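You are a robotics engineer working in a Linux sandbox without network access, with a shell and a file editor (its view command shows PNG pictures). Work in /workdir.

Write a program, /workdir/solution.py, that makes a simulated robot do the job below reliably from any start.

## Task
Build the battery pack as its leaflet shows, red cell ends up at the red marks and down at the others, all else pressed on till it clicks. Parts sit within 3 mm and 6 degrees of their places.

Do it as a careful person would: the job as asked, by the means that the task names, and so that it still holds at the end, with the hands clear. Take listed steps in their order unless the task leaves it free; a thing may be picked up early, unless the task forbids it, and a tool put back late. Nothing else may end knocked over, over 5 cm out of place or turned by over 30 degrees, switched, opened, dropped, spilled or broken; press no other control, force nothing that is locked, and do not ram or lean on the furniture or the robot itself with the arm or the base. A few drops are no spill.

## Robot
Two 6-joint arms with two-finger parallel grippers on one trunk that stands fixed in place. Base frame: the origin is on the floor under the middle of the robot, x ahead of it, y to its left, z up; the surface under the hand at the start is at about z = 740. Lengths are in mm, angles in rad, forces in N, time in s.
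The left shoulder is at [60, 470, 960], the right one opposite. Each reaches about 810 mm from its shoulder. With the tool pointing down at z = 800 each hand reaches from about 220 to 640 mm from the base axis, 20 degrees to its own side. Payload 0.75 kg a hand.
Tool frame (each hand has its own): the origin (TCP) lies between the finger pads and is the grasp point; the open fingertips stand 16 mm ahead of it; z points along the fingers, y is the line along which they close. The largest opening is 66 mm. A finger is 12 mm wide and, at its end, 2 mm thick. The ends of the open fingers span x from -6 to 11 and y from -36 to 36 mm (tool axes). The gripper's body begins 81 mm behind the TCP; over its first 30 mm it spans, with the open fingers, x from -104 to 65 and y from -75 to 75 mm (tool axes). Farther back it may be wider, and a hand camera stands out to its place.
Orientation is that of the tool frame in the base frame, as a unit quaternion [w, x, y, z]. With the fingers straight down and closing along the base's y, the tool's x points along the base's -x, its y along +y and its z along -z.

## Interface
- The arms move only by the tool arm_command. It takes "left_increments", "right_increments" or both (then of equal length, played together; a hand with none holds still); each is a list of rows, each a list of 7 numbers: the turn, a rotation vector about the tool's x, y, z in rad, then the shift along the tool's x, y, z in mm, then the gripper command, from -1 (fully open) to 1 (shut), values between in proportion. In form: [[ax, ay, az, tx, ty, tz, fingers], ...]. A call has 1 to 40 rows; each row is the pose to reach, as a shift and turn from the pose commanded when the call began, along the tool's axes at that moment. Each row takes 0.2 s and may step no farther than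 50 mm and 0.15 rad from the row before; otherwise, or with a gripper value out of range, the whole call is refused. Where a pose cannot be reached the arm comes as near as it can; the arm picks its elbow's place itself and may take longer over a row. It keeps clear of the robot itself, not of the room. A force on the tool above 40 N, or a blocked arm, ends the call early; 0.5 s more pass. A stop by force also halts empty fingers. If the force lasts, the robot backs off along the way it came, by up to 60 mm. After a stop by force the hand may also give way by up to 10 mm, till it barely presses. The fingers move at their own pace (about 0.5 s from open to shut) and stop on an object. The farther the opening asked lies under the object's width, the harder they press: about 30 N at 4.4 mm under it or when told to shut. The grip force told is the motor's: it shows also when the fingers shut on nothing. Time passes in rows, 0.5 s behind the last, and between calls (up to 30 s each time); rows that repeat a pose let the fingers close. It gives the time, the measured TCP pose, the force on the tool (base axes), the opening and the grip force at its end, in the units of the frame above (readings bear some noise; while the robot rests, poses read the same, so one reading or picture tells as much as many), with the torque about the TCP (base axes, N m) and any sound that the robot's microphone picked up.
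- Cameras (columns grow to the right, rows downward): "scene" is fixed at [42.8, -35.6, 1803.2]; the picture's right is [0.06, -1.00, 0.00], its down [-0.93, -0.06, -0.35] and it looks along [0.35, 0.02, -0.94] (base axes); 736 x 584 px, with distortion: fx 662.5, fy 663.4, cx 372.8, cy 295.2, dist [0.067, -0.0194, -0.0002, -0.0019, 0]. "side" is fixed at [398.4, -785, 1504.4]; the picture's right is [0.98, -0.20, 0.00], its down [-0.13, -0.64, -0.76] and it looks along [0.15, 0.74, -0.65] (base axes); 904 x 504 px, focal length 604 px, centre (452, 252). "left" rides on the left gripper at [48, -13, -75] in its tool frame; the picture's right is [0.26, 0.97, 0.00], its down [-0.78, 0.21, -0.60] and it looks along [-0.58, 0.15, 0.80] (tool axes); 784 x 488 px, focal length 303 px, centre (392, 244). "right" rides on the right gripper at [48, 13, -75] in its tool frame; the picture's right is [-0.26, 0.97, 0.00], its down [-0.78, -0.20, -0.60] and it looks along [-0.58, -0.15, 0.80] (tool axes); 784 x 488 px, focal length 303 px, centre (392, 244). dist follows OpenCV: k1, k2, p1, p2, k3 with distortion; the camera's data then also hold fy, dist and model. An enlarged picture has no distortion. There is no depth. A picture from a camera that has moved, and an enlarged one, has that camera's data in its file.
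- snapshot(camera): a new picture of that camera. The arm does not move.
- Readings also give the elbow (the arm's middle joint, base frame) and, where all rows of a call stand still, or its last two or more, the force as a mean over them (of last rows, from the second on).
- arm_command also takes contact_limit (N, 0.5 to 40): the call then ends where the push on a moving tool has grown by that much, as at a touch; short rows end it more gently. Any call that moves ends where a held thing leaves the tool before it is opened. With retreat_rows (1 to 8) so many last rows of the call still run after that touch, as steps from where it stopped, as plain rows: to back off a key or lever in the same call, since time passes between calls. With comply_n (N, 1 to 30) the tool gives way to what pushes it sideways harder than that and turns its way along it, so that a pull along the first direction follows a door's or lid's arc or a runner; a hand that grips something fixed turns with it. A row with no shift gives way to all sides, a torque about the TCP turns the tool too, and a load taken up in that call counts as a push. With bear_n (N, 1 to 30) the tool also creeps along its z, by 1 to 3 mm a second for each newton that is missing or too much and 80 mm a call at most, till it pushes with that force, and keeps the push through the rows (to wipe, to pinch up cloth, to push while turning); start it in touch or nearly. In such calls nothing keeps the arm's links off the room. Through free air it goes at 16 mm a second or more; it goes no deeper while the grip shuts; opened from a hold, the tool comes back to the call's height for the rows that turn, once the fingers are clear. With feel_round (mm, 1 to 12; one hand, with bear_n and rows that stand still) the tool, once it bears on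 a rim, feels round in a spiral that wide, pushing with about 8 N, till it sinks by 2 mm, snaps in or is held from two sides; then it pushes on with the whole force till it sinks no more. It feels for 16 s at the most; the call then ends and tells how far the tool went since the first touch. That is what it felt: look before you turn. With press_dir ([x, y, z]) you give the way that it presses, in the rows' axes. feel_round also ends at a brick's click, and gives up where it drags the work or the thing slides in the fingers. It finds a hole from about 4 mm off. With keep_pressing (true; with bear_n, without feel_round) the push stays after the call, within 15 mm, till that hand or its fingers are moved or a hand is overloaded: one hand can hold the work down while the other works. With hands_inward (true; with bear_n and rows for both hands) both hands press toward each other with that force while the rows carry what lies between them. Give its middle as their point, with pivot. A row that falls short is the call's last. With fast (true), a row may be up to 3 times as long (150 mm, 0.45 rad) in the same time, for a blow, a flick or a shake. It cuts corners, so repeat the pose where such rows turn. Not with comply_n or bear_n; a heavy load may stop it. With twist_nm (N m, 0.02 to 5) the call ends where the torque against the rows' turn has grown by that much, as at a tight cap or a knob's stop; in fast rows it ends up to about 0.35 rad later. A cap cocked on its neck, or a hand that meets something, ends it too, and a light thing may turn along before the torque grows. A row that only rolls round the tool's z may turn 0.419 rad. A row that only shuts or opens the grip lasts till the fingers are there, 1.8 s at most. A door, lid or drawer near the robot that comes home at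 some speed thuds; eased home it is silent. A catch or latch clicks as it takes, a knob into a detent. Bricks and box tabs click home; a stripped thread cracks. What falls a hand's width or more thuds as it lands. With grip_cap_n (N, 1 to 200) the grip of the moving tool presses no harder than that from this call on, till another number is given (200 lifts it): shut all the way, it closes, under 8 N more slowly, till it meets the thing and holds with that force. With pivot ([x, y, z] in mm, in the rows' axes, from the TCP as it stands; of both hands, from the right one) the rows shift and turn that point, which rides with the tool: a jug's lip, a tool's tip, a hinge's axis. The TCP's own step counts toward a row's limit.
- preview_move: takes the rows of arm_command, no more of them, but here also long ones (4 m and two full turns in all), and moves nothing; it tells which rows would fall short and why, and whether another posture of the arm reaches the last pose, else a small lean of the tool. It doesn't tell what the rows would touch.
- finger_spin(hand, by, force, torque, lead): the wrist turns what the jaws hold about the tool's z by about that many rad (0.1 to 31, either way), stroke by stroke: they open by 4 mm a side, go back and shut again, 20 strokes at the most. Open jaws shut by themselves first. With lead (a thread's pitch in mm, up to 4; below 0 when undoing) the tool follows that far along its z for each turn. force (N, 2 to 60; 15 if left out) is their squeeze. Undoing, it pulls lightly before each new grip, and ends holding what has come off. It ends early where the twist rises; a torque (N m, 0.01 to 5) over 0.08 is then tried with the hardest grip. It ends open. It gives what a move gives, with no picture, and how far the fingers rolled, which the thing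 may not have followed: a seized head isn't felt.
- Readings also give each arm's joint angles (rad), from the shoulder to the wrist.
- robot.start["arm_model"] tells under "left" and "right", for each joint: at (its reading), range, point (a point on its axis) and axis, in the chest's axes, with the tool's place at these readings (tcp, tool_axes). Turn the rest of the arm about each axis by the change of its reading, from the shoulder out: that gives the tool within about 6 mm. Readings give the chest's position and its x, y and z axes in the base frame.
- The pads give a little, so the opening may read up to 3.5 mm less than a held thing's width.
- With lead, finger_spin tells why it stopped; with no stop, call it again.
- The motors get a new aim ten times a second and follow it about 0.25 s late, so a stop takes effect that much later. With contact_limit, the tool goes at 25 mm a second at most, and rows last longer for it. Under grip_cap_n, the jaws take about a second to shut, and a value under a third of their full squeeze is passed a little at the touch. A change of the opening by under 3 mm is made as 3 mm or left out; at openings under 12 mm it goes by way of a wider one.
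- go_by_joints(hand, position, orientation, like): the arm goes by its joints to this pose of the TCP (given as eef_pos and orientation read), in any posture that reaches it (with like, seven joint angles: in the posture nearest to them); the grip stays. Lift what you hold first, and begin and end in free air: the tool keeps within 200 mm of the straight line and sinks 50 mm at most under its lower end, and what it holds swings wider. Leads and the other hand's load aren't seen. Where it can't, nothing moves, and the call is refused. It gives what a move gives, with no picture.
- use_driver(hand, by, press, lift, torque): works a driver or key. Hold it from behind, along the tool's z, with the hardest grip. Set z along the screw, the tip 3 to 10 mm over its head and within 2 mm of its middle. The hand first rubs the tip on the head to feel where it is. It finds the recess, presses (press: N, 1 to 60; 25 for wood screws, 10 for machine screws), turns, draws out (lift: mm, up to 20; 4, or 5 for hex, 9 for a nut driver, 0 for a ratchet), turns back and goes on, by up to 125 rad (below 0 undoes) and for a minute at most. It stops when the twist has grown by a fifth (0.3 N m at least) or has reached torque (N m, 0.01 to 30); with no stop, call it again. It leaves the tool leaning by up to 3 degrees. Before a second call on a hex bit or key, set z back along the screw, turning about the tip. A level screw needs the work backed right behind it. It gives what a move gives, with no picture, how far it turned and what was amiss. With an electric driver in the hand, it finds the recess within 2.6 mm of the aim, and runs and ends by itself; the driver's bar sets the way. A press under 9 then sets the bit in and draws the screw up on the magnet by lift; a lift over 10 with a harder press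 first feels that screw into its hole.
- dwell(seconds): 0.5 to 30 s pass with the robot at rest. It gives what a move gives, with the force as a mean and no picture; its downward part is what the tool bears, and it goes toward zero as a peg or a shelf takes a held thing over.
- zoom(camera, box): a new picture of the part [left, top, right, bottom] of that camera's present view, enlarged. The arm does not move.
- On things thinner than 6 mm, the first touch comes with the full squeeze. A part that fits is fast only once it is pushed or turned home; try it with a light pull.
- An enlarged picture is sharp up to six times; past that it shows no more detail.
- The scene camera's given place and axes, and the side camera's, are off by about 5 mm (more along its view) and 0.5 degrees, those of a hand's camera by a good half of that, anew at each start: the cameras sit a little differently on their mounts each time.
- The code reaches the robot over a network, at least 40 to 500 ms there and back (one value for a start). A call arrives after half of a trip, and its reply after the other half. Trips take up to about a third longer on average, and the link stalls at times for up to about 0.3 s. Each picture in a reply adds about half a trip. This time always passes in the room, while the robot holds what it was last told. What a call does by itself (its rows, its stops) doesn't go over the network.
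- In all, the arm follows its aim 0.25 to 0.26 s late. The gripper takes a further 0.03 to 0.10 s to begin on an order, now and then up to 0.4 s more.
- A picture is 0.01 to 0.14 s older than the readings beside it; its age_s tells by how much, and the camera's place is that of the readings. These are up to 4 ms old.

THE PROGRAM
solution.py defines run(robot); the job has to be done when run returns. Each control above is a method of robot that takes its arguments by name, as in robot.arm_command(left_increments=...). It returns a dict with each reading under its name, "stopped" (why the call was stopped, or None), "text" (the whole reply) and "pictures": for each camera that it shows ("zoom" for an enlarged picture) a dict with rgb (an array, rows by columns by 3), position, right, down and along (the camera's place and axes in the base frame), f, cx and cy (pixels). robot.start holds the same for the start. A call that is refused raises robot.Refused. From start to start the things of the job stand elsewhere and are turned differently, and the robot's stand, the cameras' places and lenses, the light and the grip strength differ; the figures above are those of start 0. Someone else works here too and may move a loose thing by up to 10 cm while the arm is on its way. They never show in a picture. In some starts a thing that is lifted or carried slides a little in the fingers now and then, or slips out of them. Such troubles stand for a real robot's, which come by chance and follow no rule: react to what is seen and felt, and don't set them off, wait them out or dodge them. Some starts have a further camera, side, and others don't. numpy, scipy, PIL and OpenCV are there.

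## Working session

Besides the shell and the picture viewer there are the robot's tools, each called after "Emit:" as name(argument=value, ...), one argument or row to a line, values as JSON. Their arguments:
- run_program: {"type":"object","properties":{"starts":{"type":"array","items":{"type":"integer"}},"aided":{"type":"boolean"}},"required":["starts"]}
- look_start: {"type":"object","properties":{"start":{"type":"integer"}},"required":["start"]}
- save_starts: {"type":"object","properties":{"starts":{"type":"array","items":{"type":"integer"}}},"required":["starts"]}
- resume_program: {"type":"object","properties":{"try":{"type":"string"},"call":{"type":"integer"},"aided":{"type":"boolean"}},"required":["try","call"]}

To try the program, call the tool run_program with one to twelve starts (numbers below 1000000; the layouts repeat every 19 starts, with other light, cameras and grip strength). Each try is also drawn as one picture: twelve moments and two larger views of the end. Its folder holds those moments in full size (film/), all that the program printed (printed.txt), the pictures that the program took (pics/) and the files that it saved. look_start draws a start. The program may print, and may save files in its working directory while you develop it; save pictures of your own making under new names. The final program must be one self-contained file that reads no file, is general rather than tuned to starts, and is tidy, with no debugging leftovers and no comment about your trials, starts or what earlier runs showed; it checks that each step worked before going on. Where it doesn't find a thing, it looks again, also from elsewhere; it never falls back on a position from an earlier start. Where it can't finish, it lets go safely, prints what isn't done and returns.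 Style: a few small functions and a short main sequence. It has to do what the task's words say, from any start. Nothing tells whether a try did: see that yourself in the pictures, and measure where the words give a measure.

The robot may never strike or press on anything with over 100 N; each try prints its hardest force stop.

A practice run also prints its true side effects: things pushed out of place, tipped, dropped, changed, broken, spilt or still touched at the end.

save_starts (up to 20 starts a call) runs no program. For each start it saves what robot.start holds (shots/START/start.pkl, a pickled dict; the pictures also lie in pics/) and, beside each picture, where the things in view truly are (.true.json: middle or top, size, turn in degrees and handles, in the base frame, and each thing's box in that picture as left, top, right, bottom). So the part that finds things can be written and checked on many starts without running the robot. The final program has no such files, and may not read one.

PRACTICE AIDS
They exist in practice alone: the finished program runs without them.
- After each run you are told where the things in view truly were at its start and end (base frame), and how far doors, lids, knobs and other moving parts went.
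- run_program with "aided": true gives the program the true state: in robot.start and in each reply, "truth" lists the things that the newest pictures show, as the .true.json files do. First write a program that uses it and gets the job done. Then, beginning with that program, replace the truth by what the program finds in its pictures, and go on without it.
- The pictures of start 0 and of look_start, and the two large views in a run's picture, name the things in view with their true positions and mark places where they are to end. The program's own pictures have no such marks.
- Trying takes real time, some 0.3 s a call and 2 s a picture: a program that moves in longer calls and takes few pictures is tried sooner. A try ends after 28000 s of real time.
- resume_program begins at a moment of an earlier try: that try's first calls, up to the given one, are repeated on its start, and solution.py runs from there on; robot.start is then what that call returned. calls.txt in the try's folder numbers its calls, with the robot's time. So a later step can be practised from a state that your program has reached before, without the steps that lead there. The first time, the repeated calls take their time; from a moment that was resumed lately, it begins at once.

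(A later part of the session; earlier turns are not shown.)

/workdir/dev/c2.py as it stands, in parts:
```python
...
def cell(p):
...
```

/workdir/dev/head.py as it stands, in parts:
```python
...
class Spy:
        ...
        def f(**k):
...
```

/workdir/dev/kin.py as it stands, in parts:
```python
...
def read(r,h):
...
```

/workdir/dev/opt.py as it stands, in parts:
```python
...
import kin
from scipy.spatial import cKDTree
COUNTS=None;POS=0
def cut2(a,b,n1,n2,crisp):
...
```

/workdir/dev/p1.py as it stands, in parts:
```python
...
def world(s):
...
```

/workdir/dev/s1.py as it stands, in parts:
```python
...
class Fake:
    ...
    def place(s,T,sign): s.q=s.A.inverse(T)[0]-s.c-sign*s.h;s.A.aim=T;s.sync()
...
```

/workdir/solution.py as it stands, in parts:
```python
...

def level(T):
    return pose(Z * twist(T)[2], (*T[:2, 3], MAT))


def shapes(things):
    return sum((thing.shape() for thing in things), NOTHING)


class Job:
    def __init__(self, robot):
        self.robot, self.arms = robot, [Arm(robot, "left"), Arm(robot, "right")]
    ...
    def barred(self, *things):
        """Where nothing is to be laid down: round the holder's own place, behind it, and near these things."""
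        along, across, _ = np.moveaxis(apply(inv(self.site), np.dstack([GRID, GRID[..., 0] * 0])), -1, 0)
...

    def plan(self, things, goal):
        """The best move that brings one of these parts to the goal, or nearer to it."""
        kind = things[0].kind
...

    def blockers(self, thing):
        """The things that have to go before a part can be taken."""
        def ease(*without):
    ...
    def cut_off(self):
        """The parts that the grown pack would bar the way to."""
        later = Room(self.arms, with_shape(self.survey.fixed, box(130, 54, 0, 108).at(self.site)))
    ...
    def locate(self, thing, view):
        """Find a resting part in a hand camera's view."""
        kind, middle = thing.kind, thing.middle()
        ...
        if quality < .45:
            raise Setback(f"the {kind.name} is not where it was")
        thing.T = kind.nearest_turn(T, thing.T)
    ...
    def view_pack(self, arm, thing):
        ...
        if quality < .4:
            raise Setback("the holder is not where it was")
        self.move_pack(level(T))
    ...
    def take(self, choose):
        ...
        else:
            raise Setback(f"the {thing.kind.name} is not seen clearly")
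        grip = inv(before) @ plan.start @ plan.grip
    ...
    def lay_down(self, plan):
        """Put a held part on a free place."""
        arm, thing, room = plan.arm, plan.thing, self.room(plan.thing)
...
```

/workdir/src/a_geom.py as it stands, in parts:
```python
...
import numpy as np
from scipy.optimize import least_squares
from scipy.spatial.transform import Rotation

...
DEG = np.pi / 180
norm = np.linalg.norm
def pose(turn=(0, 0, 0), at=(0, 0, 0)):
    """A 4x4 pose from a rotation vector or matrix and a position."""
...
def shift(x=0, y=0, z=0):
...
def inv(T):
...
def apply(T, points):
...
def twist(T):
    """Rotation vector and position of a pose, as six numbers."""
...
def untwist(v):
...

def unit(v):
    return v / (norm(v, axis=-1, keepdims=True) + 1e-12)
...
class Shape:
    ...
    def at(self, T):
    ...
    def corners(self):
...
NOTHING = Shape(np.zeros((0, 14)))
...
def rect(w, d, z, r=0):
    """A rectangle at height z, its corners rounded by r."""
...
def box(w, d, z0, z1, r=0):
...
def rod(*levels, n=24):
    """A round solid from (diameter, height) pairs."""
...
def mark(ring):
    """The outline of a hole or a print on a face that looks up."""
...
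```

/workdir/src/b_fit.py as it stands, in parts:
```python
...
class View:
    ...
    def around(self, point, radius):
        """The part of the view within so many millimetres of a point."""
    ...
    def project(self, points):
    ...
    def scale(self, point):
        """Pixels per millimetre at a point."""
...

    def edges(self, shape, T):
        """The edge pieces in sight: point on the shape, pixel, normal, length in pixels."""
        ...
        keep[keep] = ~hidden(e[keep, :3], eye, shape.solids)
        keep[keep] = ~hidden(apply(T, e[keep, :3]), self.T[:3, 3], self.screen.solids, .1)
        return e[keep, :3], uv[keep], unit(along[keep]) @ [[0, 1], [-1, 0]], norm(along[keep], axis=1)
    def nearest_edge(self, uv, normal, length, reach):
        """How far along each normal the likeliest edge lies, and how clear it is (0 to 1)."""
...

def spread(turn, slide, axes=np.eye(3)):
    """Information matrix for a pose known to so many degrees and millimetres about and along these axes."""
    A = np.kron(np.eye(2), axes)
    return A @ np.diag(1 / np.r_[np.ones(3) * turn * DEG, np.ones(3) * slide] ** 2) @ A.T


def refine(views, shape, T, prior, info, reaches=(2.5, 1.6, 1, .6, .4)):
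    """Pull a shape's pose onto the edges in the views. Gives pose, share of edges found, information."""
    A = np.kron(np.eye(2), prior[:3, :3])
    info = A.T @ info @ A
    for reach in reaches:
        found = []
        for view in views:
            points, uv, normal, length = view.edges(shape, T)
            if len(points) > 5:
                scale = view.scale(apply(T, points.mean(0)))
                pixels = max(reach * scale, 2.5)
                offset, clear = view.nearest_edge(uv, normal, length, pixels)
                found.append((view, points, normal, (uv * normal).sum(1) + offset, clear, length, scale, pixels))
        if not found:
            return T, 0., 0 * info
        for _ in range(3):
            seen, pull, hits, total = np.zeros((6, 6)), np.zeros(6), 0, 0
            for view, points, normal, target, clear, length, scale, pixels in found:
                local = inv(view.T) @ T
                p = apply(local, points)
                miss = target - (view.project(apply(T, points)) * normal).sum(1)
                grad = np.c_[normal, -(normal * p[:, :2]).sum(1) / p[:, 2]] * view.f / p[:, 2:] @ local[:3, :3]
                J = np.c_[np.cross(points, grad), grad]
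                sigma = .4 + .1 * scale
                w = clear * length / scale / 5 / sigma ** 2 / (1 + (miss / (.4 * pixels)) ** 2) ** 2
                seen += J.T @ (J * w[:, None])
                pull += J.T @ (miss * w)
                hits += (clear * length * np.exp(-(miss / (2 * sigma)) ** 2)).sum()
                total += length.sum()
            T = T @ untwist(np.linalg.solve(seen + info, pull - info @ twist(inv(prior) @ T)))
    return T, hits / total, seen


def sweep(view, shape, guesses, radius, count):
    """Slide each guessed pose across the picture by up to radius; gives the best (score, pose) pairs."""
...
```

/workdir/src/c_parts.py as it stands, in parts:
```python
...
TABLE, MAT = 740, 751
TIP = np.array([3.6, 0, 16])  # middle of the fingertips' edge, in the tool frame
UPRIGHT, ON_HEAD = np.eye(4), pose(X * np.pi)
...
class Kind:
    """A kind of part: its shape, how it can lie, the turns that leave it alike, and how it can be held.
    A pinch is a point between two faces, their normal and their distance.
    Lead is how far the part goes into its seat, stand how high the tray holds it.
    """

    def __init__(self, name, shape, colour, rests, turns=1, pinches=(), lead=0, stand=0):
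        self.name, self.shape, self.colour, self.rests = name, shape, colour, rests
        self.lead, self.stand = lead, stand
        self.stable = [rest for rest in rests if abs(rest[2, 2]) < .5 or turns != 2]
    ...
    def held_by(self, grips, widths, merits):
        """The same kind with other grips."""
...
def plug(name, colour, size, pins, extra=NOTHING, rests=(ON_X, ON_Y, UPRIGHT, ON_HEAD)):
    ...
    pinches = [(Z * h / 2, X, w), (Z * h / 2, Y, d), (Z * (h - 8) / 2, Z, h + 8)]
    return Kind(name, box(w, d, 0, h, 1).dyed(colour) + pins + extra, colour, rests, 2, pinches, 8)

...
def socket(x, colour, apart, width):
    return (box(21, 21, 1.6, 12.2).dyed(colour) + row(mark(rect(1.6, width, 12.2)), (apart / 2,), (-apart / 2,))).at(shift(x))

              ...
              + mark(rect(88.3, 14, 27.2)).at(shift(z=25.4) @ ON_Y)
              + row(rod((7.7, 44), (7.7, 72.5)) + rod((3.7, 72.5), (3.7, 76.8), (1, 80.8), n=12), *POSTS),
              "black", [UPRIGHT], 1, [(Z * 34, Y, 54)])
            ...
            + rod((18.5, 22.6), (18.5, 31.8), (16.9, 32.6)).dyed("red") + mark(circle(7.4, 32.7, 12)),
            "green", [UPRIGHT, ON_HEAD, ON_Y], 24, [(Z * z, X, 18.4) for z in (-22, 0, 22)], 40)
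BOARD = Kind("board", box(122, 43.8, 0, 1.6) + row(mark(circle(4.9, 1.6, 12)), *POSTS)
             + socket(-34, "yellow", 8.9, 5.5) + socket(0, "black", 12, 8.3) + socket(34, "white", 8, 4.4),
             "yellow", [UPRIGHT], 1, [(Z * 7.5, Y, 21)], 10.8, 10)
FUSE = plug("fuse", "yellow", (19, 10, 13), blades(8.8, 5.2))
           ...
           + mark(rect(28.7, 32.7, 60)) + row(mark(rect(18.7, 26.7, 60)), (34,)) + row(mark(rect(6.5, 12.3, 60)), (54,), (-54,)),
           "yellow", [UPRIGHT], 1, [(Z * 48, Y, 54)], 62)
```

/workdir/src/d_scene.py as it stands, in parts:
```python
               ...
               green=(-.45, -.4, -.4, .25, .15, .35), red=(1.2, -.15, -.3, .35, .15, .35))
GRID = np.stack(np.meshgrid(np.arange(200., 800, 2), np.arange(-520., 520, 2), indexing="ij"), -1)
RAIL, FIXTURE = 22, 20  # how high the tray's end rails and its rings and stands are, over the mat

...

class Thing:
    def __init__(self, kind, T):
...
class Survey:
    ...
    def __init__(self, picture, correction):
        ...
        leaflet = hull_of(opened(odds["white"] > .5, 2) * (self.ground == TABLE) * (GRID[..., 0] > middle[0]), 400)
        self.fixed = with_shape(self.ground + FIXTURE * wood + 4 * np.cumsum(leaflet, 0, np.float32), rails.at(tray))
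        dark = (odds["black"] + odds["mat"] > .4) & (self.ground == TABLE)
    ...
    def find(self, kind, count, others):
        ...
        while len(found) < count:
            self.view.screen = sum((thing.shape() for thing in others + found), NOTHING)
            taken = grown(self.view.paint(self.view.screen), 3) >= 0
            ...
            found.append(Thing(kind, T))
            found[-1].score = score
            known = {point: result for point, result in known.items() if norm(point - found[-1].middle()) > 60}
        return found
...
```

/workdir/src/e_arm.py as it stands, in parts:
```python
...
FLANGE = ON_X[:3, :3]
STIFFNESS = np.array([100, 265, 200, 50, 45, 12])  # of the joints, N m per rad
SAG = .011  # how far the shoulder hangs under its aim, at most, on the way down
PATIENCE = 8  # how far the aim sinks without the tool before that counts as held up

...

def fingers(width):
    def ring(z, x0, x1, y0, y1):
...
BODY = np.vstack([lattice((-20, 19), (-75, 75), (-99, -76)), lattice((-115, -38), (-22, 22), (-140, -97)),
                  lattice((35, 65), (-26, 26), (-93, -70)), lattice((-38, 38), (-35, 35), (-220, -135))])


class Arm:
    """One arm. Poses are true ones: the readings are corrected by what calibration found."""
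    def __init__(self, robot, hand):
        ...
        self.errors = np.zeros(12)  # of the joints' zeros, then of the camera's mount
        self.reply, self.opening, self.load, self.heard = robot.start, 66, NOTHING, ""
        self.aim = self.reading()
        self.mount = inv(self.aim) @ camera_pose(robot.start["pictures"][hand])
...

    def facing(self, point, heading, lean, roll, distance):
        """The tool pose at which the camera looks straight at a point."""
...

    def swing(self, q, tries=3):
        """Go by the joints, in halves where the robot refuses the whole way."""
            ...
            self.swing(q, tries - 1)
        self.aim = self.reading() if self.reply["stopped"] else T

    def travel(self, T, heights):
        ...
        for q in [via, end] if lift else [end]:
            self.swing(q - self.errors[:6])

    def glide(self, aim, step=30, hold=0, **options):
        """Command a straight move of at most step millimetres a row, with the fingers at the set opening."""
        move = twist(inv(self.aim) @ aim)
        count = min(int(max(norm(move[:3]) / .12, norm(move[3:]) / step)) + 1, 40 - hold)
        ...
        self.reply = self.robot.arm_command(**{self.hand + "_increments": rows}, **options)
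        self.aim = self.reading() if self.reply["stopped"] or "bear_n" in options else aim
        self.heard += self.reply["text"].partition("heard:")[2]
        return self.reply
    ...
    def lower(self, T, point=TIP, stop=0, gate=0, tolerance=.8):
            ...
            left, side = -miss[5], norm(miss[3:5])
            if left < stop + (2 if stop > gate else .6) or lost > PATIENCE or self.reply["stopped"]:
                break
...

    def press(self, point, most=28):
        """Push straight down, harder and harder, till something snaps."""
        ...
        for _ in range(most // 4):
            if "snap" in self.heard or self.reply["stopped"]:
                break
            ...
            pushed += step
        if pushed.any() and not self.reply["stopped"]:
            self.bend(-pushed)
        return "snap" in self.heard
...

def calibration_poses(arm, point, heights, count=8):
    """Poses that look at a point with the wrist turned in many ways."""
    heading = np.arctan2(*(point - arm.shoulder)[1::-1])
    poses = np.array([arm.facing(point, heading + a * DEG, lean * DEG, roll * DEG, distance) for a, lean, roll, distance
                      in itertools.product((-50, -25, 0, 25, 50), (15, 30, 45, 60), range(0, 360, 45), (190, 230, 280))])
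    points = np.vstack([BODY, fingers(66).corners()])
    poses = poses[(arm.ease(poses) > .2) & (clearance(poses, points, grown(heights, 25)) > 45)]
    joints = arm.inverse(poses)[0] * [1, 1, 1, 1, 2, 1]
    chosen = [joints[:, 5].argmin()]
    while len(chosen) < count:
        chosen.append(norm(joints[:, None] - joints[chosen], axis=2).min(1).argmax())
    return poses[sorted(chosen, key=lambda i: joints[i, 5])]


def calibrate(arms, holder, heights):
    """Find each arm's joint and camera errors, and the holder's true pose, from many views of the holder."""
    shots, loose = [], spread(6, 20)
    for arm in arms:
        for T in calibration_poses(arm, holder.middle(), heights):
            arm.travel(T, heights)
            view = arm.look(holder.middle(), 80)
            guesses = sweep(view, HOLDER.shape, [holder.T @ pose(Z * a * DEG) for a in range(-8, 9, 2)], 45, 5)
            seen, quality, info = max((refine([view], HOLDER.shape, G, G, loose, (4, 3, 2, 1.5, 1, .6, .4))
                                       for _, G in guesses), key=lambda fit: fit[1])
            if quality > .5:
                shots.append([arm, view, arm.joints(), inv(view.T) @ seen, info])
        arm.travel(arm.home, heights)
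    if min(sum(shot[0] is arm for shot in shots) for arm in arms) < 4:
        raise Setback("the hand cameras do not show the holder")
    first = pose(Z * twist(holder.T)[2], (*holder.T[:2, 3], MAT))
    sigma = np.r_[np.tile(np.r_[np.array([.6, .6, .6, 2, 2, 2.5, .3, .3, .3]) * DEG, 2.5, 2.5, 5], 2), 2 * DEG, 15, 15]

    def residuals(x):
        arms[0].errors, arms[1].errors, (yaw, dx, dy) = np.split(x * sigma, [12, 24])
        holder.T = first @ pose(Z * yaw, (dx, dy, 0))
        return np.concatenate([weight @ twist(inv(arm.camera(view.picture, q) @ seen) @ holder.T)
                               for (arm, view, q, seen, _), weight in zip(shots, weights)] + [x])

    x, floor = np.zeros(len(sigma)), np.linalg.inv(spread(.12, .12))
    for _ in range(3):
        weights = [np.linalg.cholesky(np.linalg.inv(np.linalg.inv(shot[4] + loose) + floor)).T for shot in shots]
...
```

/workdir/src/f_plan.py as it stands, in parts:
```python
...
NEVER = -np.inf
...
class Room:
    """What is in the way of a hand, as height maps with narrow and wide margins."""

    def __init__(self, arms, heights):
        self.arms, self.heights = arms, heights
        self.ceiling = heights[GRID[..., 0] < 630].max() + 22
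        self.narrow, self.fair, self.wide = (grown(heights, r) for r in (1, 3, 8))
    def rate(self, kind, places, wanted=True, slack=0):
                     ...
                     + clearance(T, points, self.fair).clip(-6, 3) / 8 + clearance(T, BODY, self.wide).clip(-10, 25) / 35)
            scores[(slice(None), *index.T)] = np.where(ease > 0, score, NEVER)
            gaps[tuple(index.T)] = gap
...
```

```bash
cd /workdir; cp -r src dev/src_ctx5a; python - <<'E'
s=open('src/b_fit.py').read()
s=s.replace('''    def edges(self, shape, T):''','''    def edges(self, shape, T, screen=NOTHING):''')
s=s.replace("self.T[:3, 3], self.screen.solids, .1)","self.T[:3, 3], self.screen.solids + screen.solids, .1)")
a=s.index('def spread(');b=s.index('def sweep(')
s=s[:a]+'''def spread(turn, slide, axes=np.eye(3)):
    """Information matrix for a pose known to so many degrees and millimetres about and along these axes."""
    A = np.kron(np.eye(2), axes)
    return A @ np.diag(1 / np.r_[np.ones(3) * turn * DEG, np.ones(3) * slide] ** 2) @ A.T


def own_axes(info, T):
    A = np.kron(np.eye(2), T[:3, :3])
    return A.T @ info @ A


class Match:
    """The edge pieces of a shape, paired with the edges that a view shows within some millimetres of them."""

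    def __init__(self, view, shape, T, reach, screen=NOTHING):
        self.view, (self.points, uv, self.normal, self.length) = view, view.edges(shape, T, screen)
        if len(uv):
            self.scale = view.scale(apply(T, self.points.mean(0)))
            self.reach = max(reach * self.scale, 2.5)
            offset, self.clear = view.nearest_edge(uv, self.normal, self.length, self.reach)
            self.target = (uv * self.normal).sum(1) + offset

    def weigh(self, T):
        """What the pairs tell of a pose: information, pull, length of edges met and of all edges."""
        if len(self.points) < 6:
            return np.zeros((6, 6)), np.zeros(6), 0, 1e-6
        local, normal, sigma = inv(self.view.T) @ T, self.normal, .4 + .1 * self.scale
        p = apply(local, self.points)
        miss = self.target - (self.view.project(apply(T, self.points)) * normal).sum(1)
        grad = np.c_[normal, -(normal * p[:, :2]).sum(1) / p[:, 2]] * self.view.f / p[:, 2:] @ local[:3, :3]
        J, met = np.c_[np.cross(self.points, grad), grad], self.clear * self.length
        w = met / self.scale / 5 / sigma ** 2 / (1 + (miss / (.4 * self.reach)) ** 2) ** 2
        return J.T @ (J * w[:, None]), J.T @ (miss * w), (met * np.exp(-(miss / (2 * sigma)) ** 2)).sum(), self.length.sum()


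def refine(views, shape, T, prior, info, reaches=(2.5, 1.6, 1, .6, .4)):
    """Pull a shape's pose onto the edges in the views. Gives pose, share of edges found, information."""
    info = own_axes(info, prior)
    for reach in reaches:
        matches = [Match(view, shape, T, reach) for view in views]
        for _ in range(3):
            seen, pull, met, total = map(sum, zip(*(match.weigh(T) for match in matches)))
            T = T @ untwist(np.linalg.solve(seen + info, pull - info @ twist(inv(prior) @ T)))
    return T, met / total, seen


def best_fit(fits):
    return max(fits, key=lambda fit: fit[1])


def line_up(views, pair, priors):
    """Fit two things to views from several places; all cameras but the first may be a little off.

    Priors hold a pose and an information matrix for each thing. Gives the shares of their edges found.
    """
    free = pair + views[1:]
    priors = priors + [(view.T, spread(.25, 1)) for view in views[1:]]
    infos, slots = [own_axes(info, T) for T, info in priors], np.eye(6 * len(free)).reshape(len(free), 6, -1)
    for reach in (1.6, 1, .6, .4):
        matches = {(i, k): Match(view, thing.kind.shape, thing.T, reach, pair[1 - i].shape())
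                   for i, thing in enumerate(pair) for k, view in enumerate(views)}
        for _ in range(3):
            known, lengths = block_diag(*infos), np.zeros((2, 2))
            pulls = -known @ np.concatenate([twist(inv(T) @ item.T) for item, (T, _) in zip(free, priors)])
            for (i, k), match in matches.items():
                seen, pull, met, total = match.weigh(pair[i].T)
                A = slots[i] - (k > 0) * adjoint(inv(pair[i].T) @ views[k].T) @ slots[k + 1]
                known, pulls, lengths[i] = known + A.T @ seen @ A, pulls + A.T @ pull, lengths[i] + (met, total)
            for item, step in zip(free, np.linalg.solve(known, pulls).reshape(-1, 6)):
                item.T = item.T @ untwist(step)
    return lengths[:, 0] / lengths[:, 1]


'''+s[b:]
open('src/b_fit.py','w').write(s)
s=open('src/a_geom.py').read()
s=s.replace("from scipy.optimize","from scipy.linalg import block_diag\nfrom scipy.optimize")
s=s.replace('''def unit(v):''','''def adjoint(T):
    """The matrix that takes a small twist from the pose's own axes into the outer ones."""
    R = T[:3, :3]
    return np.block([[R, 0 * R], [np.cross(T[:3, 3], R.T).T, R]])


def unit(v):''')
open('src/a_geom.py','w').write(s)
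s=open('src/d_scene.py').read()
s=s.replace("np.arange(200., 800, 2)","np.arange(170., 800, 2)")
s=s.replace("RAIL, FIXTURE","TRUNK = np.float32(np.where(abs(GRID[..., 1]) < 370, 852 * (GRID[..., 0] < 180), 900 * (GRID[..., 0] < 190)))\nRAIL, FIXTURE",1)
s=s.replace("self.fixed = with_shape(self.ground + FIXTURE * wood + 4 * np.cumsum(leaflet, 0, np.float32), rails.at(tray))","self.fixed = with_shape(np.maximum(self.ground + FIXTURE * wood + 4 * np.cumsum(leaflet, 0, np.float32), TRUNK), rails.at(tray))")
s=s.replace("            found[-1].score = score\n","")
open('src/d_scene.py','w').write(s)
s=open('src/f_plan.py').read()
s=s.replace('''    def __init__(self, arms, heights):
        self.arms, self.heights = arms, heights
        self.ceiling = heights[GRID[..., 0] < 630].max() + 22''','''    def __init__(self, arms, heights, failed=()):
        self.arms, self.heights, self.failed = arms, heights, failed
        self.ceiling = heights[abs(GRID[..., 0] - 415) < 215].max() + 22''')
s=s.replace('''"""What is in the way of a hand, as height maps with narrow and wide margins."""''','''"""What is in the way of a hand, as height maps with narrow and wide margins, and the tool poses that failed."""''')
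s=s.replace('''            scores[(slice(None), *index.T)]''','''            for F in self.failed:
                alike = (((T[:, :3, :3] * F[:3, :3]).sum((1, 2)) - 1) / 2).clip(0) ** 8
                score -= 1.5 * alike * (norm(T[:, :3, 3] - F[:3, 3], axis=1) < 30)
            scores[(slice(None), *index.T)]''')
open('src/f_plan.py','w').write(s)

s=open('src/e_arm.py').read()
a=s.index('    def facing(');b=s.index('    def swing(')
s=s[:a]+'''    def heading(self, point):
        return np.arctan2(*(point - self.shoulder)[1::-1])

'''+s[b:]
s=s.replace('''def fingers(width):''','''def facing(point, heading, lean, roll, distance):
    """A tool that points at a point from some way off; its camera then sees the point clear of the fingers."""
    return hand_pose(point, heading, lean, roll) @ shift(z=-distance)


def aimed(T, point):
    """A tool pose turned about the wrist till it points at a point."""
    wrist = apply(T, -WRIST * Z)
    return pose(np.cross(T[:3, 2], unit(point - wrist)), wrist) @ pose(at=-wrist) @ T


def fingers(width):''')
s=s.replace('''lattice((-38, 38), (-35, 35), (-220, -135))])
''','''lattice((-38, 38), (-35, 35), (-220, -135))])
HAND = np.vstack([BODY, fingers(66).corners()])
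NARROW = 14  # the opening of a hand that looks
''')
s=s.replace('''self.heard = robot.start, 66, NOTHING, ""
''','''self.heard, self.halted = robot.start, 66, NOTHING, "", False
''')
s=s.replace('''        self.aim = self.reading() if self.reply["stopped"] else T
''','''        self.halted = bool(self.reply["stopped"])
        self.aim = self.reading() if self.halted else T
''')
s=s.replace('''        self.aim = self.reading() if self.reply["stopped"] or "bear_n" in options else aim
''','''        self.halted = bool(self.reply["stopped"]) or "out of reach" in self.reply["text"]
        self.aim = self.reading() if self.halted or "bear_n" in options else aim
''')
s=s.replace('lost > PATIENCE or self.reply["stopped"]','lost > PATIENCE or self.halted').replace('self.heard or self.reply["stopped"]','self.heard or self.halted').replace('not self.reply["stopped"]:\n            self.bend','not self.halted:\n            self.bend')
s=s.replace('''            self.swing(q - self.errors[:6])

''','''            self.swing(q - self.errors[:6])
            if self.halted:
                raise Setback(f"the {self.hand} arm was stopped on its way")

''')
s=s.replace("[100, 265, 200, 50, 45, 12]","[100, 280, 250, 62, 100, 12]")
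s=s.replace("def press(self, point, most=28):","def press(self, point, most):")
s=s.replace("PATIENCE = 8","PATIENCE = 7")
a=s.index('def calibration_poses(')
s=s[:a]+'''def calibration_poses(arm, point, heights, count=8):
    """Poses that look at a point with the wrist turned in many ways."""
    poses = np.array([facing(point, arm.heading(point) + a * DEG, lean * DEG, roll * DEG, distance) for a, lean, roll, distance
                      in itertools.product((-50, -25, 0, 25, 50), (20, 35, 50, 65), range(0, 360, 45), (130, 170, 220))])
    poses = poses[(arm.ease(poses) > .2) & (clearance(poses, HAND, grown(heights, 25)) > 25)]
    joints = arm.inverse(poses)[0] * [1, 1, 1, 1, 2, 1]
    chosen = [joints[:, 5].argmin()]
    while len(chosen) < count:
        chosen.append(norm(joints[:, None] - joints[chosen], axis=2).min(1).argmax())
    return poses[sorted(chosen, key=lambda i: joints[i, 5])]


class Shot:
    """Where one picture shows the holder, as seen from the camera."""

    def __init__(self, arm, holder):
        self.arm, self.view, self.q = arm, arm.look(holder.middle(), 75), arm.joints()
        guesses = sweep(self.view, HOLDER.shape, [holder.T @ pose(Z * a * DEG) for a in range(-8, 9, 2)], 50, 5)
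        self.measure([G for _, G in guesses], (4, 3, 2, 1.5, 1, .6, .4))

    def measure(self, guesses, reaches):
        loose = spread(6, 20)
        T, self.quality, info = best_fit(refine([self.view], HOLDER.shape, G, G, loose, reaches) for G in guesses)
        self.seen = inv(self.view.T) @ T
        self.weight = np.linalg.cholesky(np.linalg.inv(np.linalg.inv(info + loose) + np.linalg.inv(spread(.12, .12)))).T

    def miss(self, T):
        return twist(inv(self.arm.camera(self.view.picture, self.q) @ self.seen) @ T)

    def look_again(self, T):
        self.view.T = self.arm.camera(self.view.picture, self.q)
        self.measure([T, self.view.T @ self.seen], (1.5, 1, .6, .4))


def calibrate(arms, holder, heights):
    """Find each arm's joint and camera errors, and the holder's true pose, from many views of the holder."""
    shots = []
    for arm in arms:
        for T in calibration_poses(arm, holder.middle(), heights):
            arm.travel(T, heights)
            shots.append(Shot(arm, holder))
        arm.travel(arm.home, heights)
    first, x = level(holder.T), np.zeros(27)
    sigma = np.r_[np.tile(np.r_[np.array([.6, .6, .6, 2, 2, 2.5, .3, .3, .3]) * DEG, 2.5, 2.5, 5], 2), 2 * DEG, 15, 15]

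    def residuals(x):
        arms[0].errors, arms[1].errors, (yaw, dx, dy) = np.split(x * sigma, [12, 24])
        holder.T = first @ pose(Z * yaw, (dx, dy, 0))
        return np.concatenate([shot.weight @ shot.miss(holder.T) for shot in shots if shot.quality > .5] + [x])

    for loss in ("linear", "soft_l1", "soft_l1"):
        x = least_squares(residuals, x, loss=loss, f_scale=2, max_nfev=50).x
        residuals(x)
        for shot in shots:
            shot.look_again(holder.T)
    for arm in arms:
        if sum(shot.arm is arm and shot.quality > .5 and norm(shot.miss(holder.T)[3:]) < 2 for shot in shots) < 6:
            arms[0].errors = arms[1].errors = np.zeros(12)
            raise Setback(f"the {arm.hand} camera's views of the holder disagree")
'''
open('src/e_arm.py','w').write(s)
s=open('src/d_scene.py').read()
s=s.replace('''class Thing:''','''def level(T):
    """The nearest pose that stands on the mat."""
    return pose(Z * twist(T)[2], (*T[:2, 3], MAT))


def shapes(things):
    return sum((thing.shape() for thing in things), NOTHING)


class Thing:''')
s=s.replace("self.view.screen = sum((thing.shape() for thing in others + found), NOTHING)","self.view.screen = shapes(others + found)")
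open('src/d_scene.py','w').write(s)
E
cat > src/g_job.py <<'E'
# ---------------------------------------------------------------- what is where

STEPS = ([(CELL, shift(x, y, 36.5)) for x, y in HOLES if x % 42 == 0]
         + [(CELL, shift(x, y, 36.5) @ ON_HEAD) for x, y in HOLES if x % 42]
         + [(BOARD, shift(z=70)), (FUSE, shift(-34, 0, 81.6)), (BLOCK, shift(0, 0, 81.6)), (GAUGE, shift(34, 0, 81.6)),
            (LID, shift(z=44)), (BUTTON, shift(-54, 0, 104)), (BUTTON, shift(54, 0, 104))])
BASES = {CELL: HOLDER, BOARD: HOLDER, FUSE: BOARD, BLOCK: BOARD, GAUGE: BOARD, LID: HOLDER, BUTTON: LID}
HIGH_GROUND = np.maximum(TRUNK, MAT + 85)


class Bench:
    """The arms, the holder with what is built onto it, and the loose parts."""

    def __init__(self, robot):
        self.robot, self.arms = robot, [Arm(robot, "left"), Arm(robot, "right")]
        self.survey, self.built, self.loose, self.failed = None, [], [], []

    def things(self, *without):
        return [thing for thing in [self.holder] + self.built + self.loose if thing not in without]

    def heights(self, *without):
        return with_shape(self.survey.fixed, shapes(self.things(*without))) if self.survey else HIGH_GROUND

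    def room(self, *without):
        return Room(self.arms, self.heights(*without), self.failed)

    def other(self, arm):
        return self.arms[arm is self.arms[0]]

    def base(self, kind):
        return next(thing for thing in self.things() if thing.kind is BASES[kind])

    def pack(self):
        """The holder with all that is built onto it, in the holder's frame."""
        return shapes([self.holder] + self.built).at(inv(self.holder.T))

    def move_pack(self, move):
        for thing in [self.holder] + self.built:
            thing.T = move @ thing.T

    def park(self, *arms):
        for arm in arms:
            arm.travel(arm.home, self.heights())
            if arm.opening != NARROW:
                arm.set_fingers(NARROW)

    def get_ready(self):
        """Find the holder, and calibrate the arms and the scene camera on it."""
        self.park(*self.arms)
        survey = Survey(panorama(self.robot), np.eye(4))
        found = survey.find(HOLDER, 1, [])
        if not found:
            raise Setback("the holder is not in sight")
        self.holder, seen = found[0], level(found[0].T)
        calibrate(self.arms, self.holder, np.maximum(survey.fixed, HIGH_GROUND))
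        self.correction, self.site = self.holder.T @ inv(seen), self.holder.T
        self.take_stock()

    def take_stock(self):
        """Look over the table for the pack and for all parts that are not yet in it."""
        self.survey, self.loose = Survey(panorama(self.robot), self.correction), []
        pack, T = Kind("pack", self.pack(), None, [UPRIGHT]), level(self.holder.T)
        view = self.survey.view.around(self.holder.middle(), 200)
        turned = [T @ pose(Z * a * DEG) for a in range(-45, 46, 5)]
        here, there = (best_fit(match_resting([view], pack, guesses, radius, 1)) for guesses, radius in (([T], 5), (turned, 120)))
        if there[1] > here[1] + .1:
            self.move_pack(level(there[0]) @ inv(self.holder.T))
        for kind in (LID, BOARD, CELL, BLOCK, FUSE, GAUGE, BUTTON):
            missing = sum(step[0] is kind for step in STEPS[len(self.built):])
            self.loose += self.survey.find(kind, missing, self.things())

    # ---- choosing moves

    def barred(self, *things):
        """Where nothing is to be laid down: round the holder's own place, behind it, and near these things."""
        along, across, _ = np.moveaxis(apply(inv(self.site), np.dstack([GRID, GRID[..., 0] * 0])), -1, 0)
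        barred = (abs(along) < 105) & (across > -50)
        for thing in things:
            barred |= norm(GRID - thing.middle()[:2], axis=2) < 150
        return barred

    def plan(self, things, goal):
        """The best move that brings one of these parts to the goal, or nearer to it."""
        kind = things[0].kind
        there = self.room(*things[:kind is HOLDER]).rate(kind, goal, slack=kind.drop)
        plans = [Plan(self.arms, thing, self.room(thing).rate(kind, thing.T, there.best().max(0) > NEVER), there)
                 for thing in things]
        for thing in things:
            if max(plan.score for plan in plans) < 3:
                plans.append(relay(thing, self.room(thing), self.barred(), there))
        return max(plans, key=lambda plan: plan.score)

    def blockers(self, thing):
        """The things that have to go before a part can be taken."""
        def ease(*without):
            return self.room(thing, *without).ways_to_take(thing).scores.max()
        near = [other for other in [self.holder] * (not self.built) + self.loose
                if other is not thing and norm(other.middle() - thing.middle()) < 220]
        enough = min(ease(*near) - .4, 1.2)
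        for other in list(near):
            if ease(*(t for t in near if t is not other)) >= enough:
                near.remove(other)
        return near

    def cut_off(self):
        """The parts that the grown pack would bar the way to."""
        later = Room(self.arms, with_shape(self.survey.fixed, box(130, 54, 0, 108).at(self.site)))
        bare = Room(self.arms, self.survey.fixed)
        return [thing for thing in self.loose if norm(thing.middle() - self.site[:3, 3]) < 200
                and later.ways_to_take(thing).scores.max() < min(1.2, bare.ways_to_take(thing).scores.max() - .4)]

    def lookouts(self, watcher, spot, tool):
        """Two poses, as far apart as may be, from which a hand sees a spot and keeps clear of the other hand."""
        poses = np.array([facing(spot, watcher.heading(spot) + watcher.side * a * DEG, 45 * DEG, 0, distance)
                          for a in range(30, -46, -15) for distance in (150, 200)])
        busy = cKDTree(np.vstack([apply(raised(tool, height), HAND) for height in (0, 40, 80)]))
        apart = np.array([busy.query(apply(T, HAND))[0].min() for T in poses])
        good = (watcher.ease(poses) > 0) & (clearance(poses, HAND, grown(self.heights(), 8)) > 15)
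        good &= apart >= min(45, apart[good].max(initial=0))
        if not good.any():
            raise Setback("there is no place to watch from")
        return list(poses[good][[0, -1]])

    # ---- looking from near by

    def locate(self, thing, view):
        """Find a resting part in a hand camera's view."""
        kind, middle = thing.kind, thing.middle()
        view.screen += shapes(self.things(thing))
        fits = [(T, quality + .04) for T, quality in match_resting([view], kind, [thing.T], 12, 3)]
        for rest in kind.rests * (len(kind.turns) == 2):
            guesses = [kind.lying(turn, *middle[:2], heights_at(self.survey.ground, middle)) for turn in yaws(kind, rest)]
            fits += match_resting([view], kind, guesses, 15, 3)
        T, quality = best_fit(fits)
        if quality < .45:
            raise Setback(f"the {kind.name} is not where it was")
        thing.T = kind.nearest_turn(T, thing.T)
        return quality

    def find_pack(self, views, hands):
        """Correct the pack's place by views of it."""
        pack, T = self.pack(), self.holder.T
        for view in views:
            view.screen = hands + shapes(self.loose)
        guesses = [T] + [G for _, G in sweep(views[1], pack, [T @ pose(Z * a * DEG) for a in (-4, -2, 0, 2, 4)], 15, 2)]
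        found, quality, _ = best_fit(refine(views, pack, G, level(G), ON_THE_MAT) for G in guesses)
        if quality < .3:
            raise Setback("the holder is not where it was")
        self.move_pack(found @ inv(T))

    def find_part(self, views, thing, guesses, info):
        """Fit a part that is thought to be at its pose, but may have slid to one like the guesses."""
        shape, T = thing.kind.shape, thing.T
        guesses = [T] + [G for view in views[:2] for _, G in sweep(view, shape, guesses, 12, 2)]
        thing.T, quality, _ = best_fit(refine(views, shape, G, T, info) for G in guesses)
        return quality

    def sight(self, views, thing, guesses, info):
        """Find a part and the pack under it in views from both hands. Gives the share of the part's edges found."""
        base, prior = self.base(thing.kind), thing.T
        hands = sum((arm.fingers() for arm in self.arms), NOTHING)
        self.find_pack(views, hands)
        for view in views:
            view.screen = hands + shapes(self.things(thing))
        self.find_part(views, thing, guesses, info)
        for view in views:
            view.screen = hands + shapes(self.things(thing, base))
        pair = [Thing(base.kind, base.T), thing]
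        upright = level(self.holder.T) @ inv(self.holder.T) @ base.T
        shares = line_up(views, pair, [(upright, ON_THE_MAT), (prior, info)])
        self.move_pack(pair[0].T @ inv(base.T))
        return shares[1]


ON_THE_MAT = spread(np.array([.4, .4, 3]), np.array([4, 4, 1]))


def slides(tool, T):
    """The poses that a part held at T may have turned to between the fingertips, and how sure its pose is."""
    tip = apply(tool, TIP)
    turned = [pose(tool[:3, 1] * a * DEG, tip) @ pose(at=-tip) @ T for a in range(-30, 31, 6)]
    return turned, spread(np.array([3, 10, 3]), np.array([4, 1.5, 4]), tool[:3, :3])
E
cat > src/h_work.py <<'E'
# ---------------------------------------------------------------- the job

class Job(Bench):
    """The moves that build the pack. Each raises a Setback where it finds that it has not worked."""

    carried = None

    def approach(self, choose):
        """Go over the part of the best plan and look at it, till the plan fits what is seen."""
        for _ in range(4):
            plan = choose()
            arm, thing, before = plan.arm, plan.thing, plan.thing.T
            if plan.score == NEVER:
                raise Setback(f"the {thing.kind.name} is out of reach")
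            self.park(self.other(arm))
            above = overhead(plan.start @ plan.grip, thing.kind, plan.grip, self.room().ceiling)
            arm.travel(aimed(raised(above, 15), thing.middle()), self.heights())
            view = arm.look(thing.middle(), norm(thing.kind.size) / 2 + 25)
            self.locate(thing, view)
            change = between(before, thing.T, thing.kind.middle)
            if norm(change[:3]) < 6 * DEG and norm(change[3:]) < 5:
                return plan, inv(before) @ plan.start, view
        raise Setback(f"the {thing.kind.name} is not seen clearly")

    def take(self, choose):
        """Pick up a part. Gives the plan that it is held by."""
        plan, turn, view = self.approach(choose)
        arm, thing, kind, ceiling = plan.arm, plan.thing, plan.thing.kind, self.room().ceiling
        arm.opening = min(plan.width + 2 * PLAY, 66)
        arm.move(overhead(thing.T @ turn @ plan.grip, kind, plan.grip, ceiling - 20))
        arm.lower(thing.T @ turn @ plan.grip, stop=28)
        near = arm.look(thing.middle(), norm(kind.size) / 2 + 12)
        near.screen += shapes(self.things(thing))
        if refine([near], kind.shape, thing.T, thing.T, spread(3, 3))[1] < .35:
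            raise Setback(f"the {kind.name} is gone")
        thing.T = refine([view, near], kind.shape, thing.T, thing.T, spread(3, 3))[0]
        self.failed.append(thing.T @ turn @ plan.grip)
        if arm.lower(self.failed[-1], tolerance=1.5) > 3:
            raise Setback(f"the fingers do not get down to the {kind.name}")
        arm.set_fingers(0)
        plan.grip, self.carried = inv(thing.T @ turn) @ arm.tool(), plan
        arm.load = kind.shape.at(inv(plan.grip))
        self.check_hold(plan)
        arm.rise(overhead(arm.tool(), kind, plan.grip, ceiling)[2, 3] - arm.tool()[2, 3])
        self.check_hold(plan)
        self.failed.pop()
        return plan

    def check_hold(self, plan):
        if plan.arm.width() < 3:
            self.carried, plan.arm.load = None, NOTHING
            raise Setback(f"the {plan.thing.kind.name} is not in the fingers")
        plan.thing.T = plan.arm.tool() @ inv(plan.grip)

    def carry(self, plan):
        room = self.room(plan.thing)
        plan.arm.travel(overhead(plan.end @ plan.grip, plan.thing.kind, plan.grip, room.ceiling), room.heights)
        self.check_hold(plan)

    def regrip(self, plan, give):
        """Take over the grip that the part is seen to be held by. Tells whether it still suits the plan's end."""
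        kind = plan.thing.kind
        plan.grip = inv(plan.thing.T) @ plan.arm.tool()
        plan.arm.load = kind.shape.at(inv(plan.grip))
        held = kind.held_by([plan.grip], [plan.width], [0])
        options = self.room(plan.thing).rate(held, plan.end, slack=kind.drop + give)
        scores = options.scores[self.arms.index(plan.arm), :, 0]
        best = 0 if scores[0] > scores.max() - 1 else scores.argmax()
        plan.gap = options.gaps[best, 0] * (kind.drop > 0)
        plan.end, moved = options.poses[best], best > 0
        if moved:
            self.carry(plan)
        return scores[best] > NEVER

    def let_go(self, plan):
        plan.arm.set_fingers(max(plan.width, plan.arm.width()) + 2 * PLAY)
        self.carried, plan.arm.load = None, NOTHING
        plan.arm.rise(max(self.room().ceiling - apply(plan.arm.tool(), TIP)[2], 40))
        plan.arm.set_fingers(NARROW)

    def lay_down(self, plan):
        """Put a held part on a free place."""
        arm, thing = plan.arm, plan.thing
        self.carry(plan)
        view, before = arm.look(thing.middle(), norm(thing.kind.size) / 2 + 15), thing.T
        if self.find_part([view], thing, *slides(view.tool, thing.T)) < .4:
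            thing.T = before
        plan.grip = inv(thing.T) @ arm.tool()
        arm.lower(raised(plan.end @ plan.grip, -1.5), gate=1.5, tolerance=3)
        thing.T = arm.tool() @ inv(plan.grip)
        self.let_go(plan)
        thing.T = shift(*between(plan.end, thing.T, thing.kind.middle)[3:5]) @ plan.end

    def watch(self, arm, thing, lookouts):
        """Views of a part at the pack: by the hand that works there, and by the other one from each lookout."""
        size, watcher = thing.kind.size, self.other(arm)
        spot, radius = thing.middle() - Z * (size[2] / 2 + 5), max(size[0] / 2, 42)
        views = [arm.look(spot, radius)]
        for T in lookouts:
            watcher.travel(T, self.heights())
            views.append(watcher.look(spot, radius))
        lookouts.reverse()
        return views

    def aim_at_seat(self, plan, lookouts):
        """See how the held part lies over its seat. Gives the tool's pose there, and the part's leading point."""
        arm, thing, seat = plan.arm, plan.thing, inv(self.holder.T) @ plan.end
        self.check_hold(plan)
        if self.sight(self.watch(arm, thing, lookouts), thing, *slides(arm.tool(), thing.T)) < .35:
            raise Setback(f"the {thing.kind.name} is not seen in the fingers")
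        plan.end = self.holder.T @ seat
        if not self.regrip(plan, 3):
            raise Setback(f"the {thing.kind.name} has slid too far in the fingers")
        nose = [*plan.end[:2, 3], apply(plan.end, thing.kind.corners)[:, 2].min()]
        return plan.end @ plan.grip, apply(inv(plan.end @ plan.grip), nose)

    def insert(self, plan):
        """Bring a held part into its seat, pressing it home unless it is a cell."""
        arm, kind = plan.arm, plan.thing.kind
        self.carry(plan)
        lookouts = self.lookouts(self.other(arm), plan.end[:3, 3], plan.end @ plan.grip)
        watch = lookouts if kind in (BOARD, LID) else lookouts[:1]
        for attempt in range(6):
            arm.heard = ""
            tool, nose = self.aim_at_seat(plan, watch)
            if -arm.miss(tool, nose)[5] > kind.lead + 16:
                arm.lower(tool, nose, kind.lead + 10, kind.lead)
                tool, nose = self.aim_at_seat(plan, watch)
            left = arm.lower(tool, nose, plan.gap, kind.lead, kind.leeway)
            if kind is CELL and left < kind.lead - 12 or kind is not CELL and arm.press(nose, 24 + 4 * (attempt > 1)):
                break
            if -arm.miss(tool, nose)[5] < .8:
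                break
            arm.rise(kind.lead + 14 + arm.miss(tool, nose)[5])
            watch = lookouts if attempt else watch
        else:
            self.failed.append(tool)
            raise Setback(f"the {kind.name} does not go in")
        self.let_go(plan)
        self.confirm(arm, plan.thing, plan.end, watch[:1])

    def confirm(self, arm, thing, place, lookouts):
        """Check that a part sits in its place, and count it as built."""
        seat, thing.T = inv(self.holder.T) @ place, place
        share = self.sight(self.watch(arm, thing, lookouts), thing, [place], spread(4, np.array([2, 2, 6])))
        off = between(self.holder.T @ seat, thing.T, thing.kind.middle)
        if share < .4 or norm(off[3:]) > 2.2 or norm(off[:2]) > 5 * DEG:
            raise Setback(f"the {thing.kind.name} is not in its place")
        thing.T = self.holder.T @ seat
        self.loose.remove(thing)
        self.built.append(thing)

    def clear_the_back(self):
        """Fetch the parts that the grown pack would bar the way to, and put back the holder if it had to go for that."""
        for _ in range(14):
            cut = self.cut_off()
            if cut:
                thing = min(cut, key=lambda thing: len(self.blockers(thing)))
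                thing = ([thing] + [other for other in self.blockers(thing) if other not in cut])[-1]
                seats = [self.site @ seat for kind, seat in STEPS if kind is thing.kind and thing in cut]
                there = Room(self.arms, self.survey.fixed).rate(thing.kind, seats[0], slack=thing.kind.drop) if seats else None
                barred = self.barred(*(other for other in cut if other is not thing))
                self.lay_down(self.take(lambda: relay(thing, self.room(thing), barred, there)))
            elif norm(between(self.site, self.holder.T, HOLDER.middle) * [100, 100, 100, 1, 1, 1]) > 20:
                self.lay_down(self.take(lambda: self.plan([self.holder], self.site)))
            else:
                return
        raise Setback("the parts behind the holder do not come free")

    def fit(self, kind, seat):
        """Do one step of the leaflet, by way of a free place where no grip suits both ends."""
        def choose():
            things = [thing for thing in self.loose if thing.kind is kind]
            if not things:
                raise Setback(f"no {kind.name} is in sight")
            right_way_up = [thing for thing in things if kind is not CELL or thing.T[2, 2] * seat[2, 2] > -.5]
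            return self.plan(right_way_up or things, level(self.holder.T) @ seat)

        for _ in range(4):
            plan = self.take(choose)
            if plan.final:
                return self.insert(plan)
            self.lay_down(plan)
        raise Setback(f"no grip suits the {kind.name}")

    def put_away(self):
        """Lay down what is held, and take both hands out of the way."""
        for arm in self.arms:
            if apply(arm.tool(), TIP)[2] < MAT + 120:
                if not self.carried or self.carried.arm is not arm:
                    arm.set_fingers(max(arm.opening, NARROW))
                arm.rise(MAT + 135 - apply(arm.tool(), TIP)[2])
        plan = self.carried
        if plan:
            self.park(self.other(plan.arm))
            kind, room = plan.thing.kind, self.room(plan.thing)
            places = room.free_places(kind, self.barred()) + [plan.start]
            options = room.rate(kind.held_by([plan.grip], [plan.width], [0]), places, slack=6)
            scores = options.scores[self.arms.index(plan.arm), :, 0]
            plan.end = options.poses[scores.argmax()] if scores.max() > NEVER else plan.start
            self.lay_down(plan)
        self.park(*self.arms)

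    def persist(self, tries, action, *details):
        """Do something; after a setback, clear the hands, look over the table and try anew."""
        for attempt in range(tries):
            try:
                if attempt:
                    self.put_away()
                if attempt and self.survey:
                    self.take_stock()
                return action(*details)
            except (Setback, self.robot.Refused) as setback:
                print("setback:", setback)
        raise Setback("too many setbacks")


def run(robot):
    job = Job(robot)
    try:
        job.persist(4, job.get_ready)
        job.persist(8, job.clear_the_back)
        for kind, seat in STEPS:
            job.persist(8, job.fit, kind, seat)
    except Setback:
        print("not done:", ", ".join(kind.name for kind, _ in STEPS[len(job.built):]))
    try:
        job.put_away()
    except (Setback, robot.Refused) as setback:
        print("the hands are not clear:", setback)
E
python - <<'E'
s=open('/workdir/src/a_geom.py').read()
s=s.replace("from scipy.spatial.transform","from scipy.spatial import cKDTree\nfrom scipy.spatial.transform")
open('/workdir/src/a_geom.py','w').write(s)
s=open('/workdir/src/c_parts.py').read()
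s=s.replace('''    Lead is how far the part goes into its seat, stand how high the tray holds it.
''','''    Lead is how far the part goes into its seat, leeway how far off it may meet it, drop how high
    over it it may be let go, and stand how high the tray holds it.
''')
s=s.replace("lead=0, stand=0):","lead=0, leeway=1, drop=0, stand=0):").replace("self.lead, self.stand = lead, stand","self.lead, self.leeway, self.drop, self.stand = lead, leeway, drop, stand")
s=s.replace("2, pinches, 8)","2, pinches, 8, .6)").replace("for z in (-22, 0, 22)], 40)","for z in (-22, 0, 22)], 40, drop=22)").replace("10.8, 10)","10.8, .8, stand=10)").replace("54)], 62)","54)], 30)")
s=s.replace("box(21, 21, 1.6, 12.2)","box(21, 21, 1.6, 11.6)").replace("mark(rect(1.6, width, 12.2))","mark(rect(1.6, width, 11.6))")
s=s.replace("rod((7.7, 44), (7.7, 72.5)) + rod((3.7, 72.5),","rod((7.7, 44), (7.7, 70)) + rod((3.7, 70),")
open('/workdir/src/c_parts.py','w').write(s)
E
cat > dev/p7.py <<'E'
from p1 import *
import io,contextlib
class Sim(Job):
    line=''
    def take(s,choose):
        p=choose()
        if p.score==NEVER: raise Setback('never '+p.thing.kind.name)
        return p
    def lay_down(s,p): s.line+=' %s%s%.1f(%d,%d)'%(p.thing.kind.name[:2],p.arm.hand[0].upper(),p.score,*p.end[:2,3]);p.thing.T=p.end
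    def insert(s,p):
        L=s.lookouts(s.other(p.arm),p.end[:3,3],p.end@p.grip);h=[np.degrees(np.arctan2(T[1,2],T[0,2])) for T in L]
        if p.score<3.5 or abs(h[0]-h[1])<30: s.line+=' %s%s%.1f'%(p.thing.kind.name[:2],p.arm.hand[0].upper(),p.score)+('[%d,%d]'%tuple(h) if abs(h[0]-h[1])<30 else '')
        p.thing.T=p.end;s.loose.remove(p.thing);s.built.append(p.thing)
for s in map(int,sys.argv[1:]):
    job=world(s);job.__class__=Sim;job.site=job.holder.T;job.failed=[];t0=time.time()
    try:
        job.clear_the_back();job.line+=' |'
        for kind,seat in STEPS: job.fit(kind,seat)
    except Setback as e: job.line+=' FAIL %s'%e
    print('%d:'%(s%19),job.line,'(%.0fs)'%(time.time()-t0),flush=True)
E
cd dev; (python p7.py $(seq 19 28) > o1 2>&1 &); python p7.py $(seq 29 37) > o2 2>&1; sleep 25; cat o1 o2
```

```text
0:  hoR4.8(386,-112) fuR1.6(387,53) hoR6.8(512,-30) | ceL7.0[77,92] ceR5.6[-92,-92] ceL1.1(361,187) gaL0.5(391,58) (15s)
1:  ceL5.1(362,56) FAIL never holder (9s)
2:  hoR4.8(554,-280) buR3.2(397,-123) hoR6.8(512,-30) | ceL7.0[77,92] ceR6.8[-78,-93] ceL3.9[55,85] fuL5.4[76,91] gaL4.6(379,58) buR3.4(398,-124) (10s)
3:  | ceL7.0[77,92] ceR5.7[-92,-92] ceL4.3[55,85] boR4.0(386,-100) fuL3.6(364,80) fuL5.6[91,91] gaL2.1(367,82) gaR5.7[-79,-94] buR3.1 buL3.2(374,56) (4s)
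4:  ceL5.1(362,212) hoR4.8(386,-88) fuL-0.5(359,42) hoR6.8(512,-30) | ceL7.0[77,92] ceL4.3[55,85] fuL5.4[76,91] gaL4.6(403,10) (16s)
5:  | ceL4.9[55,85] ceL3.8(362,56) fuR5.3[-78,-93] gaL3.5(403,-4) gaR5.8[-82,-97] buR3.3(397,-171) (5s)
6:  ceL5.1(362,56) hoR4.8(386,-112) fuL1.2(352,-28) hoR6.8(512,-30) | ceL6.8[92,92] ceR5.9[-92,-92] ceL3.2(362,140) ceL2.1(362,140) fuL5.6[91,91] gaR4.6(403,-112) (19s)
7:  | ceR7.0[-79,-94] ceL3.9(362,32) fuL3.7(362,34) fuR5.7[-78,-93] gaL4.5(403,-16) buR3.0 buR3.4(398,-172) (5s)
8:  | ceL6.1[91,91] ceL5.6[61,91] fuR1.7(412,-65) fuL3.7[79,94] gaL3.9(415,-66) buR3.2(398,-76) buR3.4(422,-268) (5s)
9:  | ceL7.0[77,92] ceR6.8[-78,-93] ceL2.4(374,56) fuR5.5[-90,-90] gaL3.4(371,61) buR3.4(374,56) buR3.4(398,-124) (5s)
10:  hoL3.2(362,164) gaR3.6(551,-274) hoL5.1(512,-30) | ceR7.0[-61,-91] ceL4.3[55,85] fuL3.6(364,213) fuL5.6[91,91] buR3.0(398,-124) (11s)
11:  hoR4.7(386,-88) fuR3.1(352,-172) gaR2.9(350,-225) hoR6.7(512,-30) | ceR7.0[-61,-91] ceR5.8[-92,-92] ceL4.3[55,85] fuR5.5[-90,-90] buR4.7[-89,-89] (15s)
12:  | ceL7.0[77,92] ceR6.9[-93,-93] ceL3.5[55,85] fuR5.3[-90,-90] gaL4.5(362,85) buR3.4(362,79) buR3.4(397,-111) (4s)
13:  | ceR7.0[-61,-91] ceL4.3[55,85] fuL5.6[91,91] (3s)
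14:  ceL5.1(374,56) hoR4.8(386,-40) fuL1.8(359,212) hoR6.8(512,-30) | ceL6.8[92,92] ceR6.9[-78,-93] ceL4.3[55,85] fuL5.6[91,91] gaL4.6(379,58) (15s)
15:  | ceL6.8[92,92] fuR3.3[-90,-90] teL4.1[89,89] gaL1.5(364,205) gaR3.6[-79,-94] buR3.2(410,-112) (4s)
16:  | ceR7.0[-61,-91] ceR5.6[-92,-92] ceL4.3[55,85] fuR4.4[-90,-90] liR5.0(530,-256) buR3.4(398,-124) (4s)
17:  hoR4.8(374,-4) gaR2.1(355,-148) hoR6.8(512,-30) | ceL7.0[77,92] ceR5.6[-92,-92] ceL4.3[55,85] fuL5.5[76,91] teR5.3[-92,-92] gaR5.8[-79,-94] buR3.4(374,56) buR3.3 (12s)
18:  | ceR7.0[-61,-91] ceL4.0[55,85] fuR5.2[-90,-90] gaL4.2(362,61) (4s)
```

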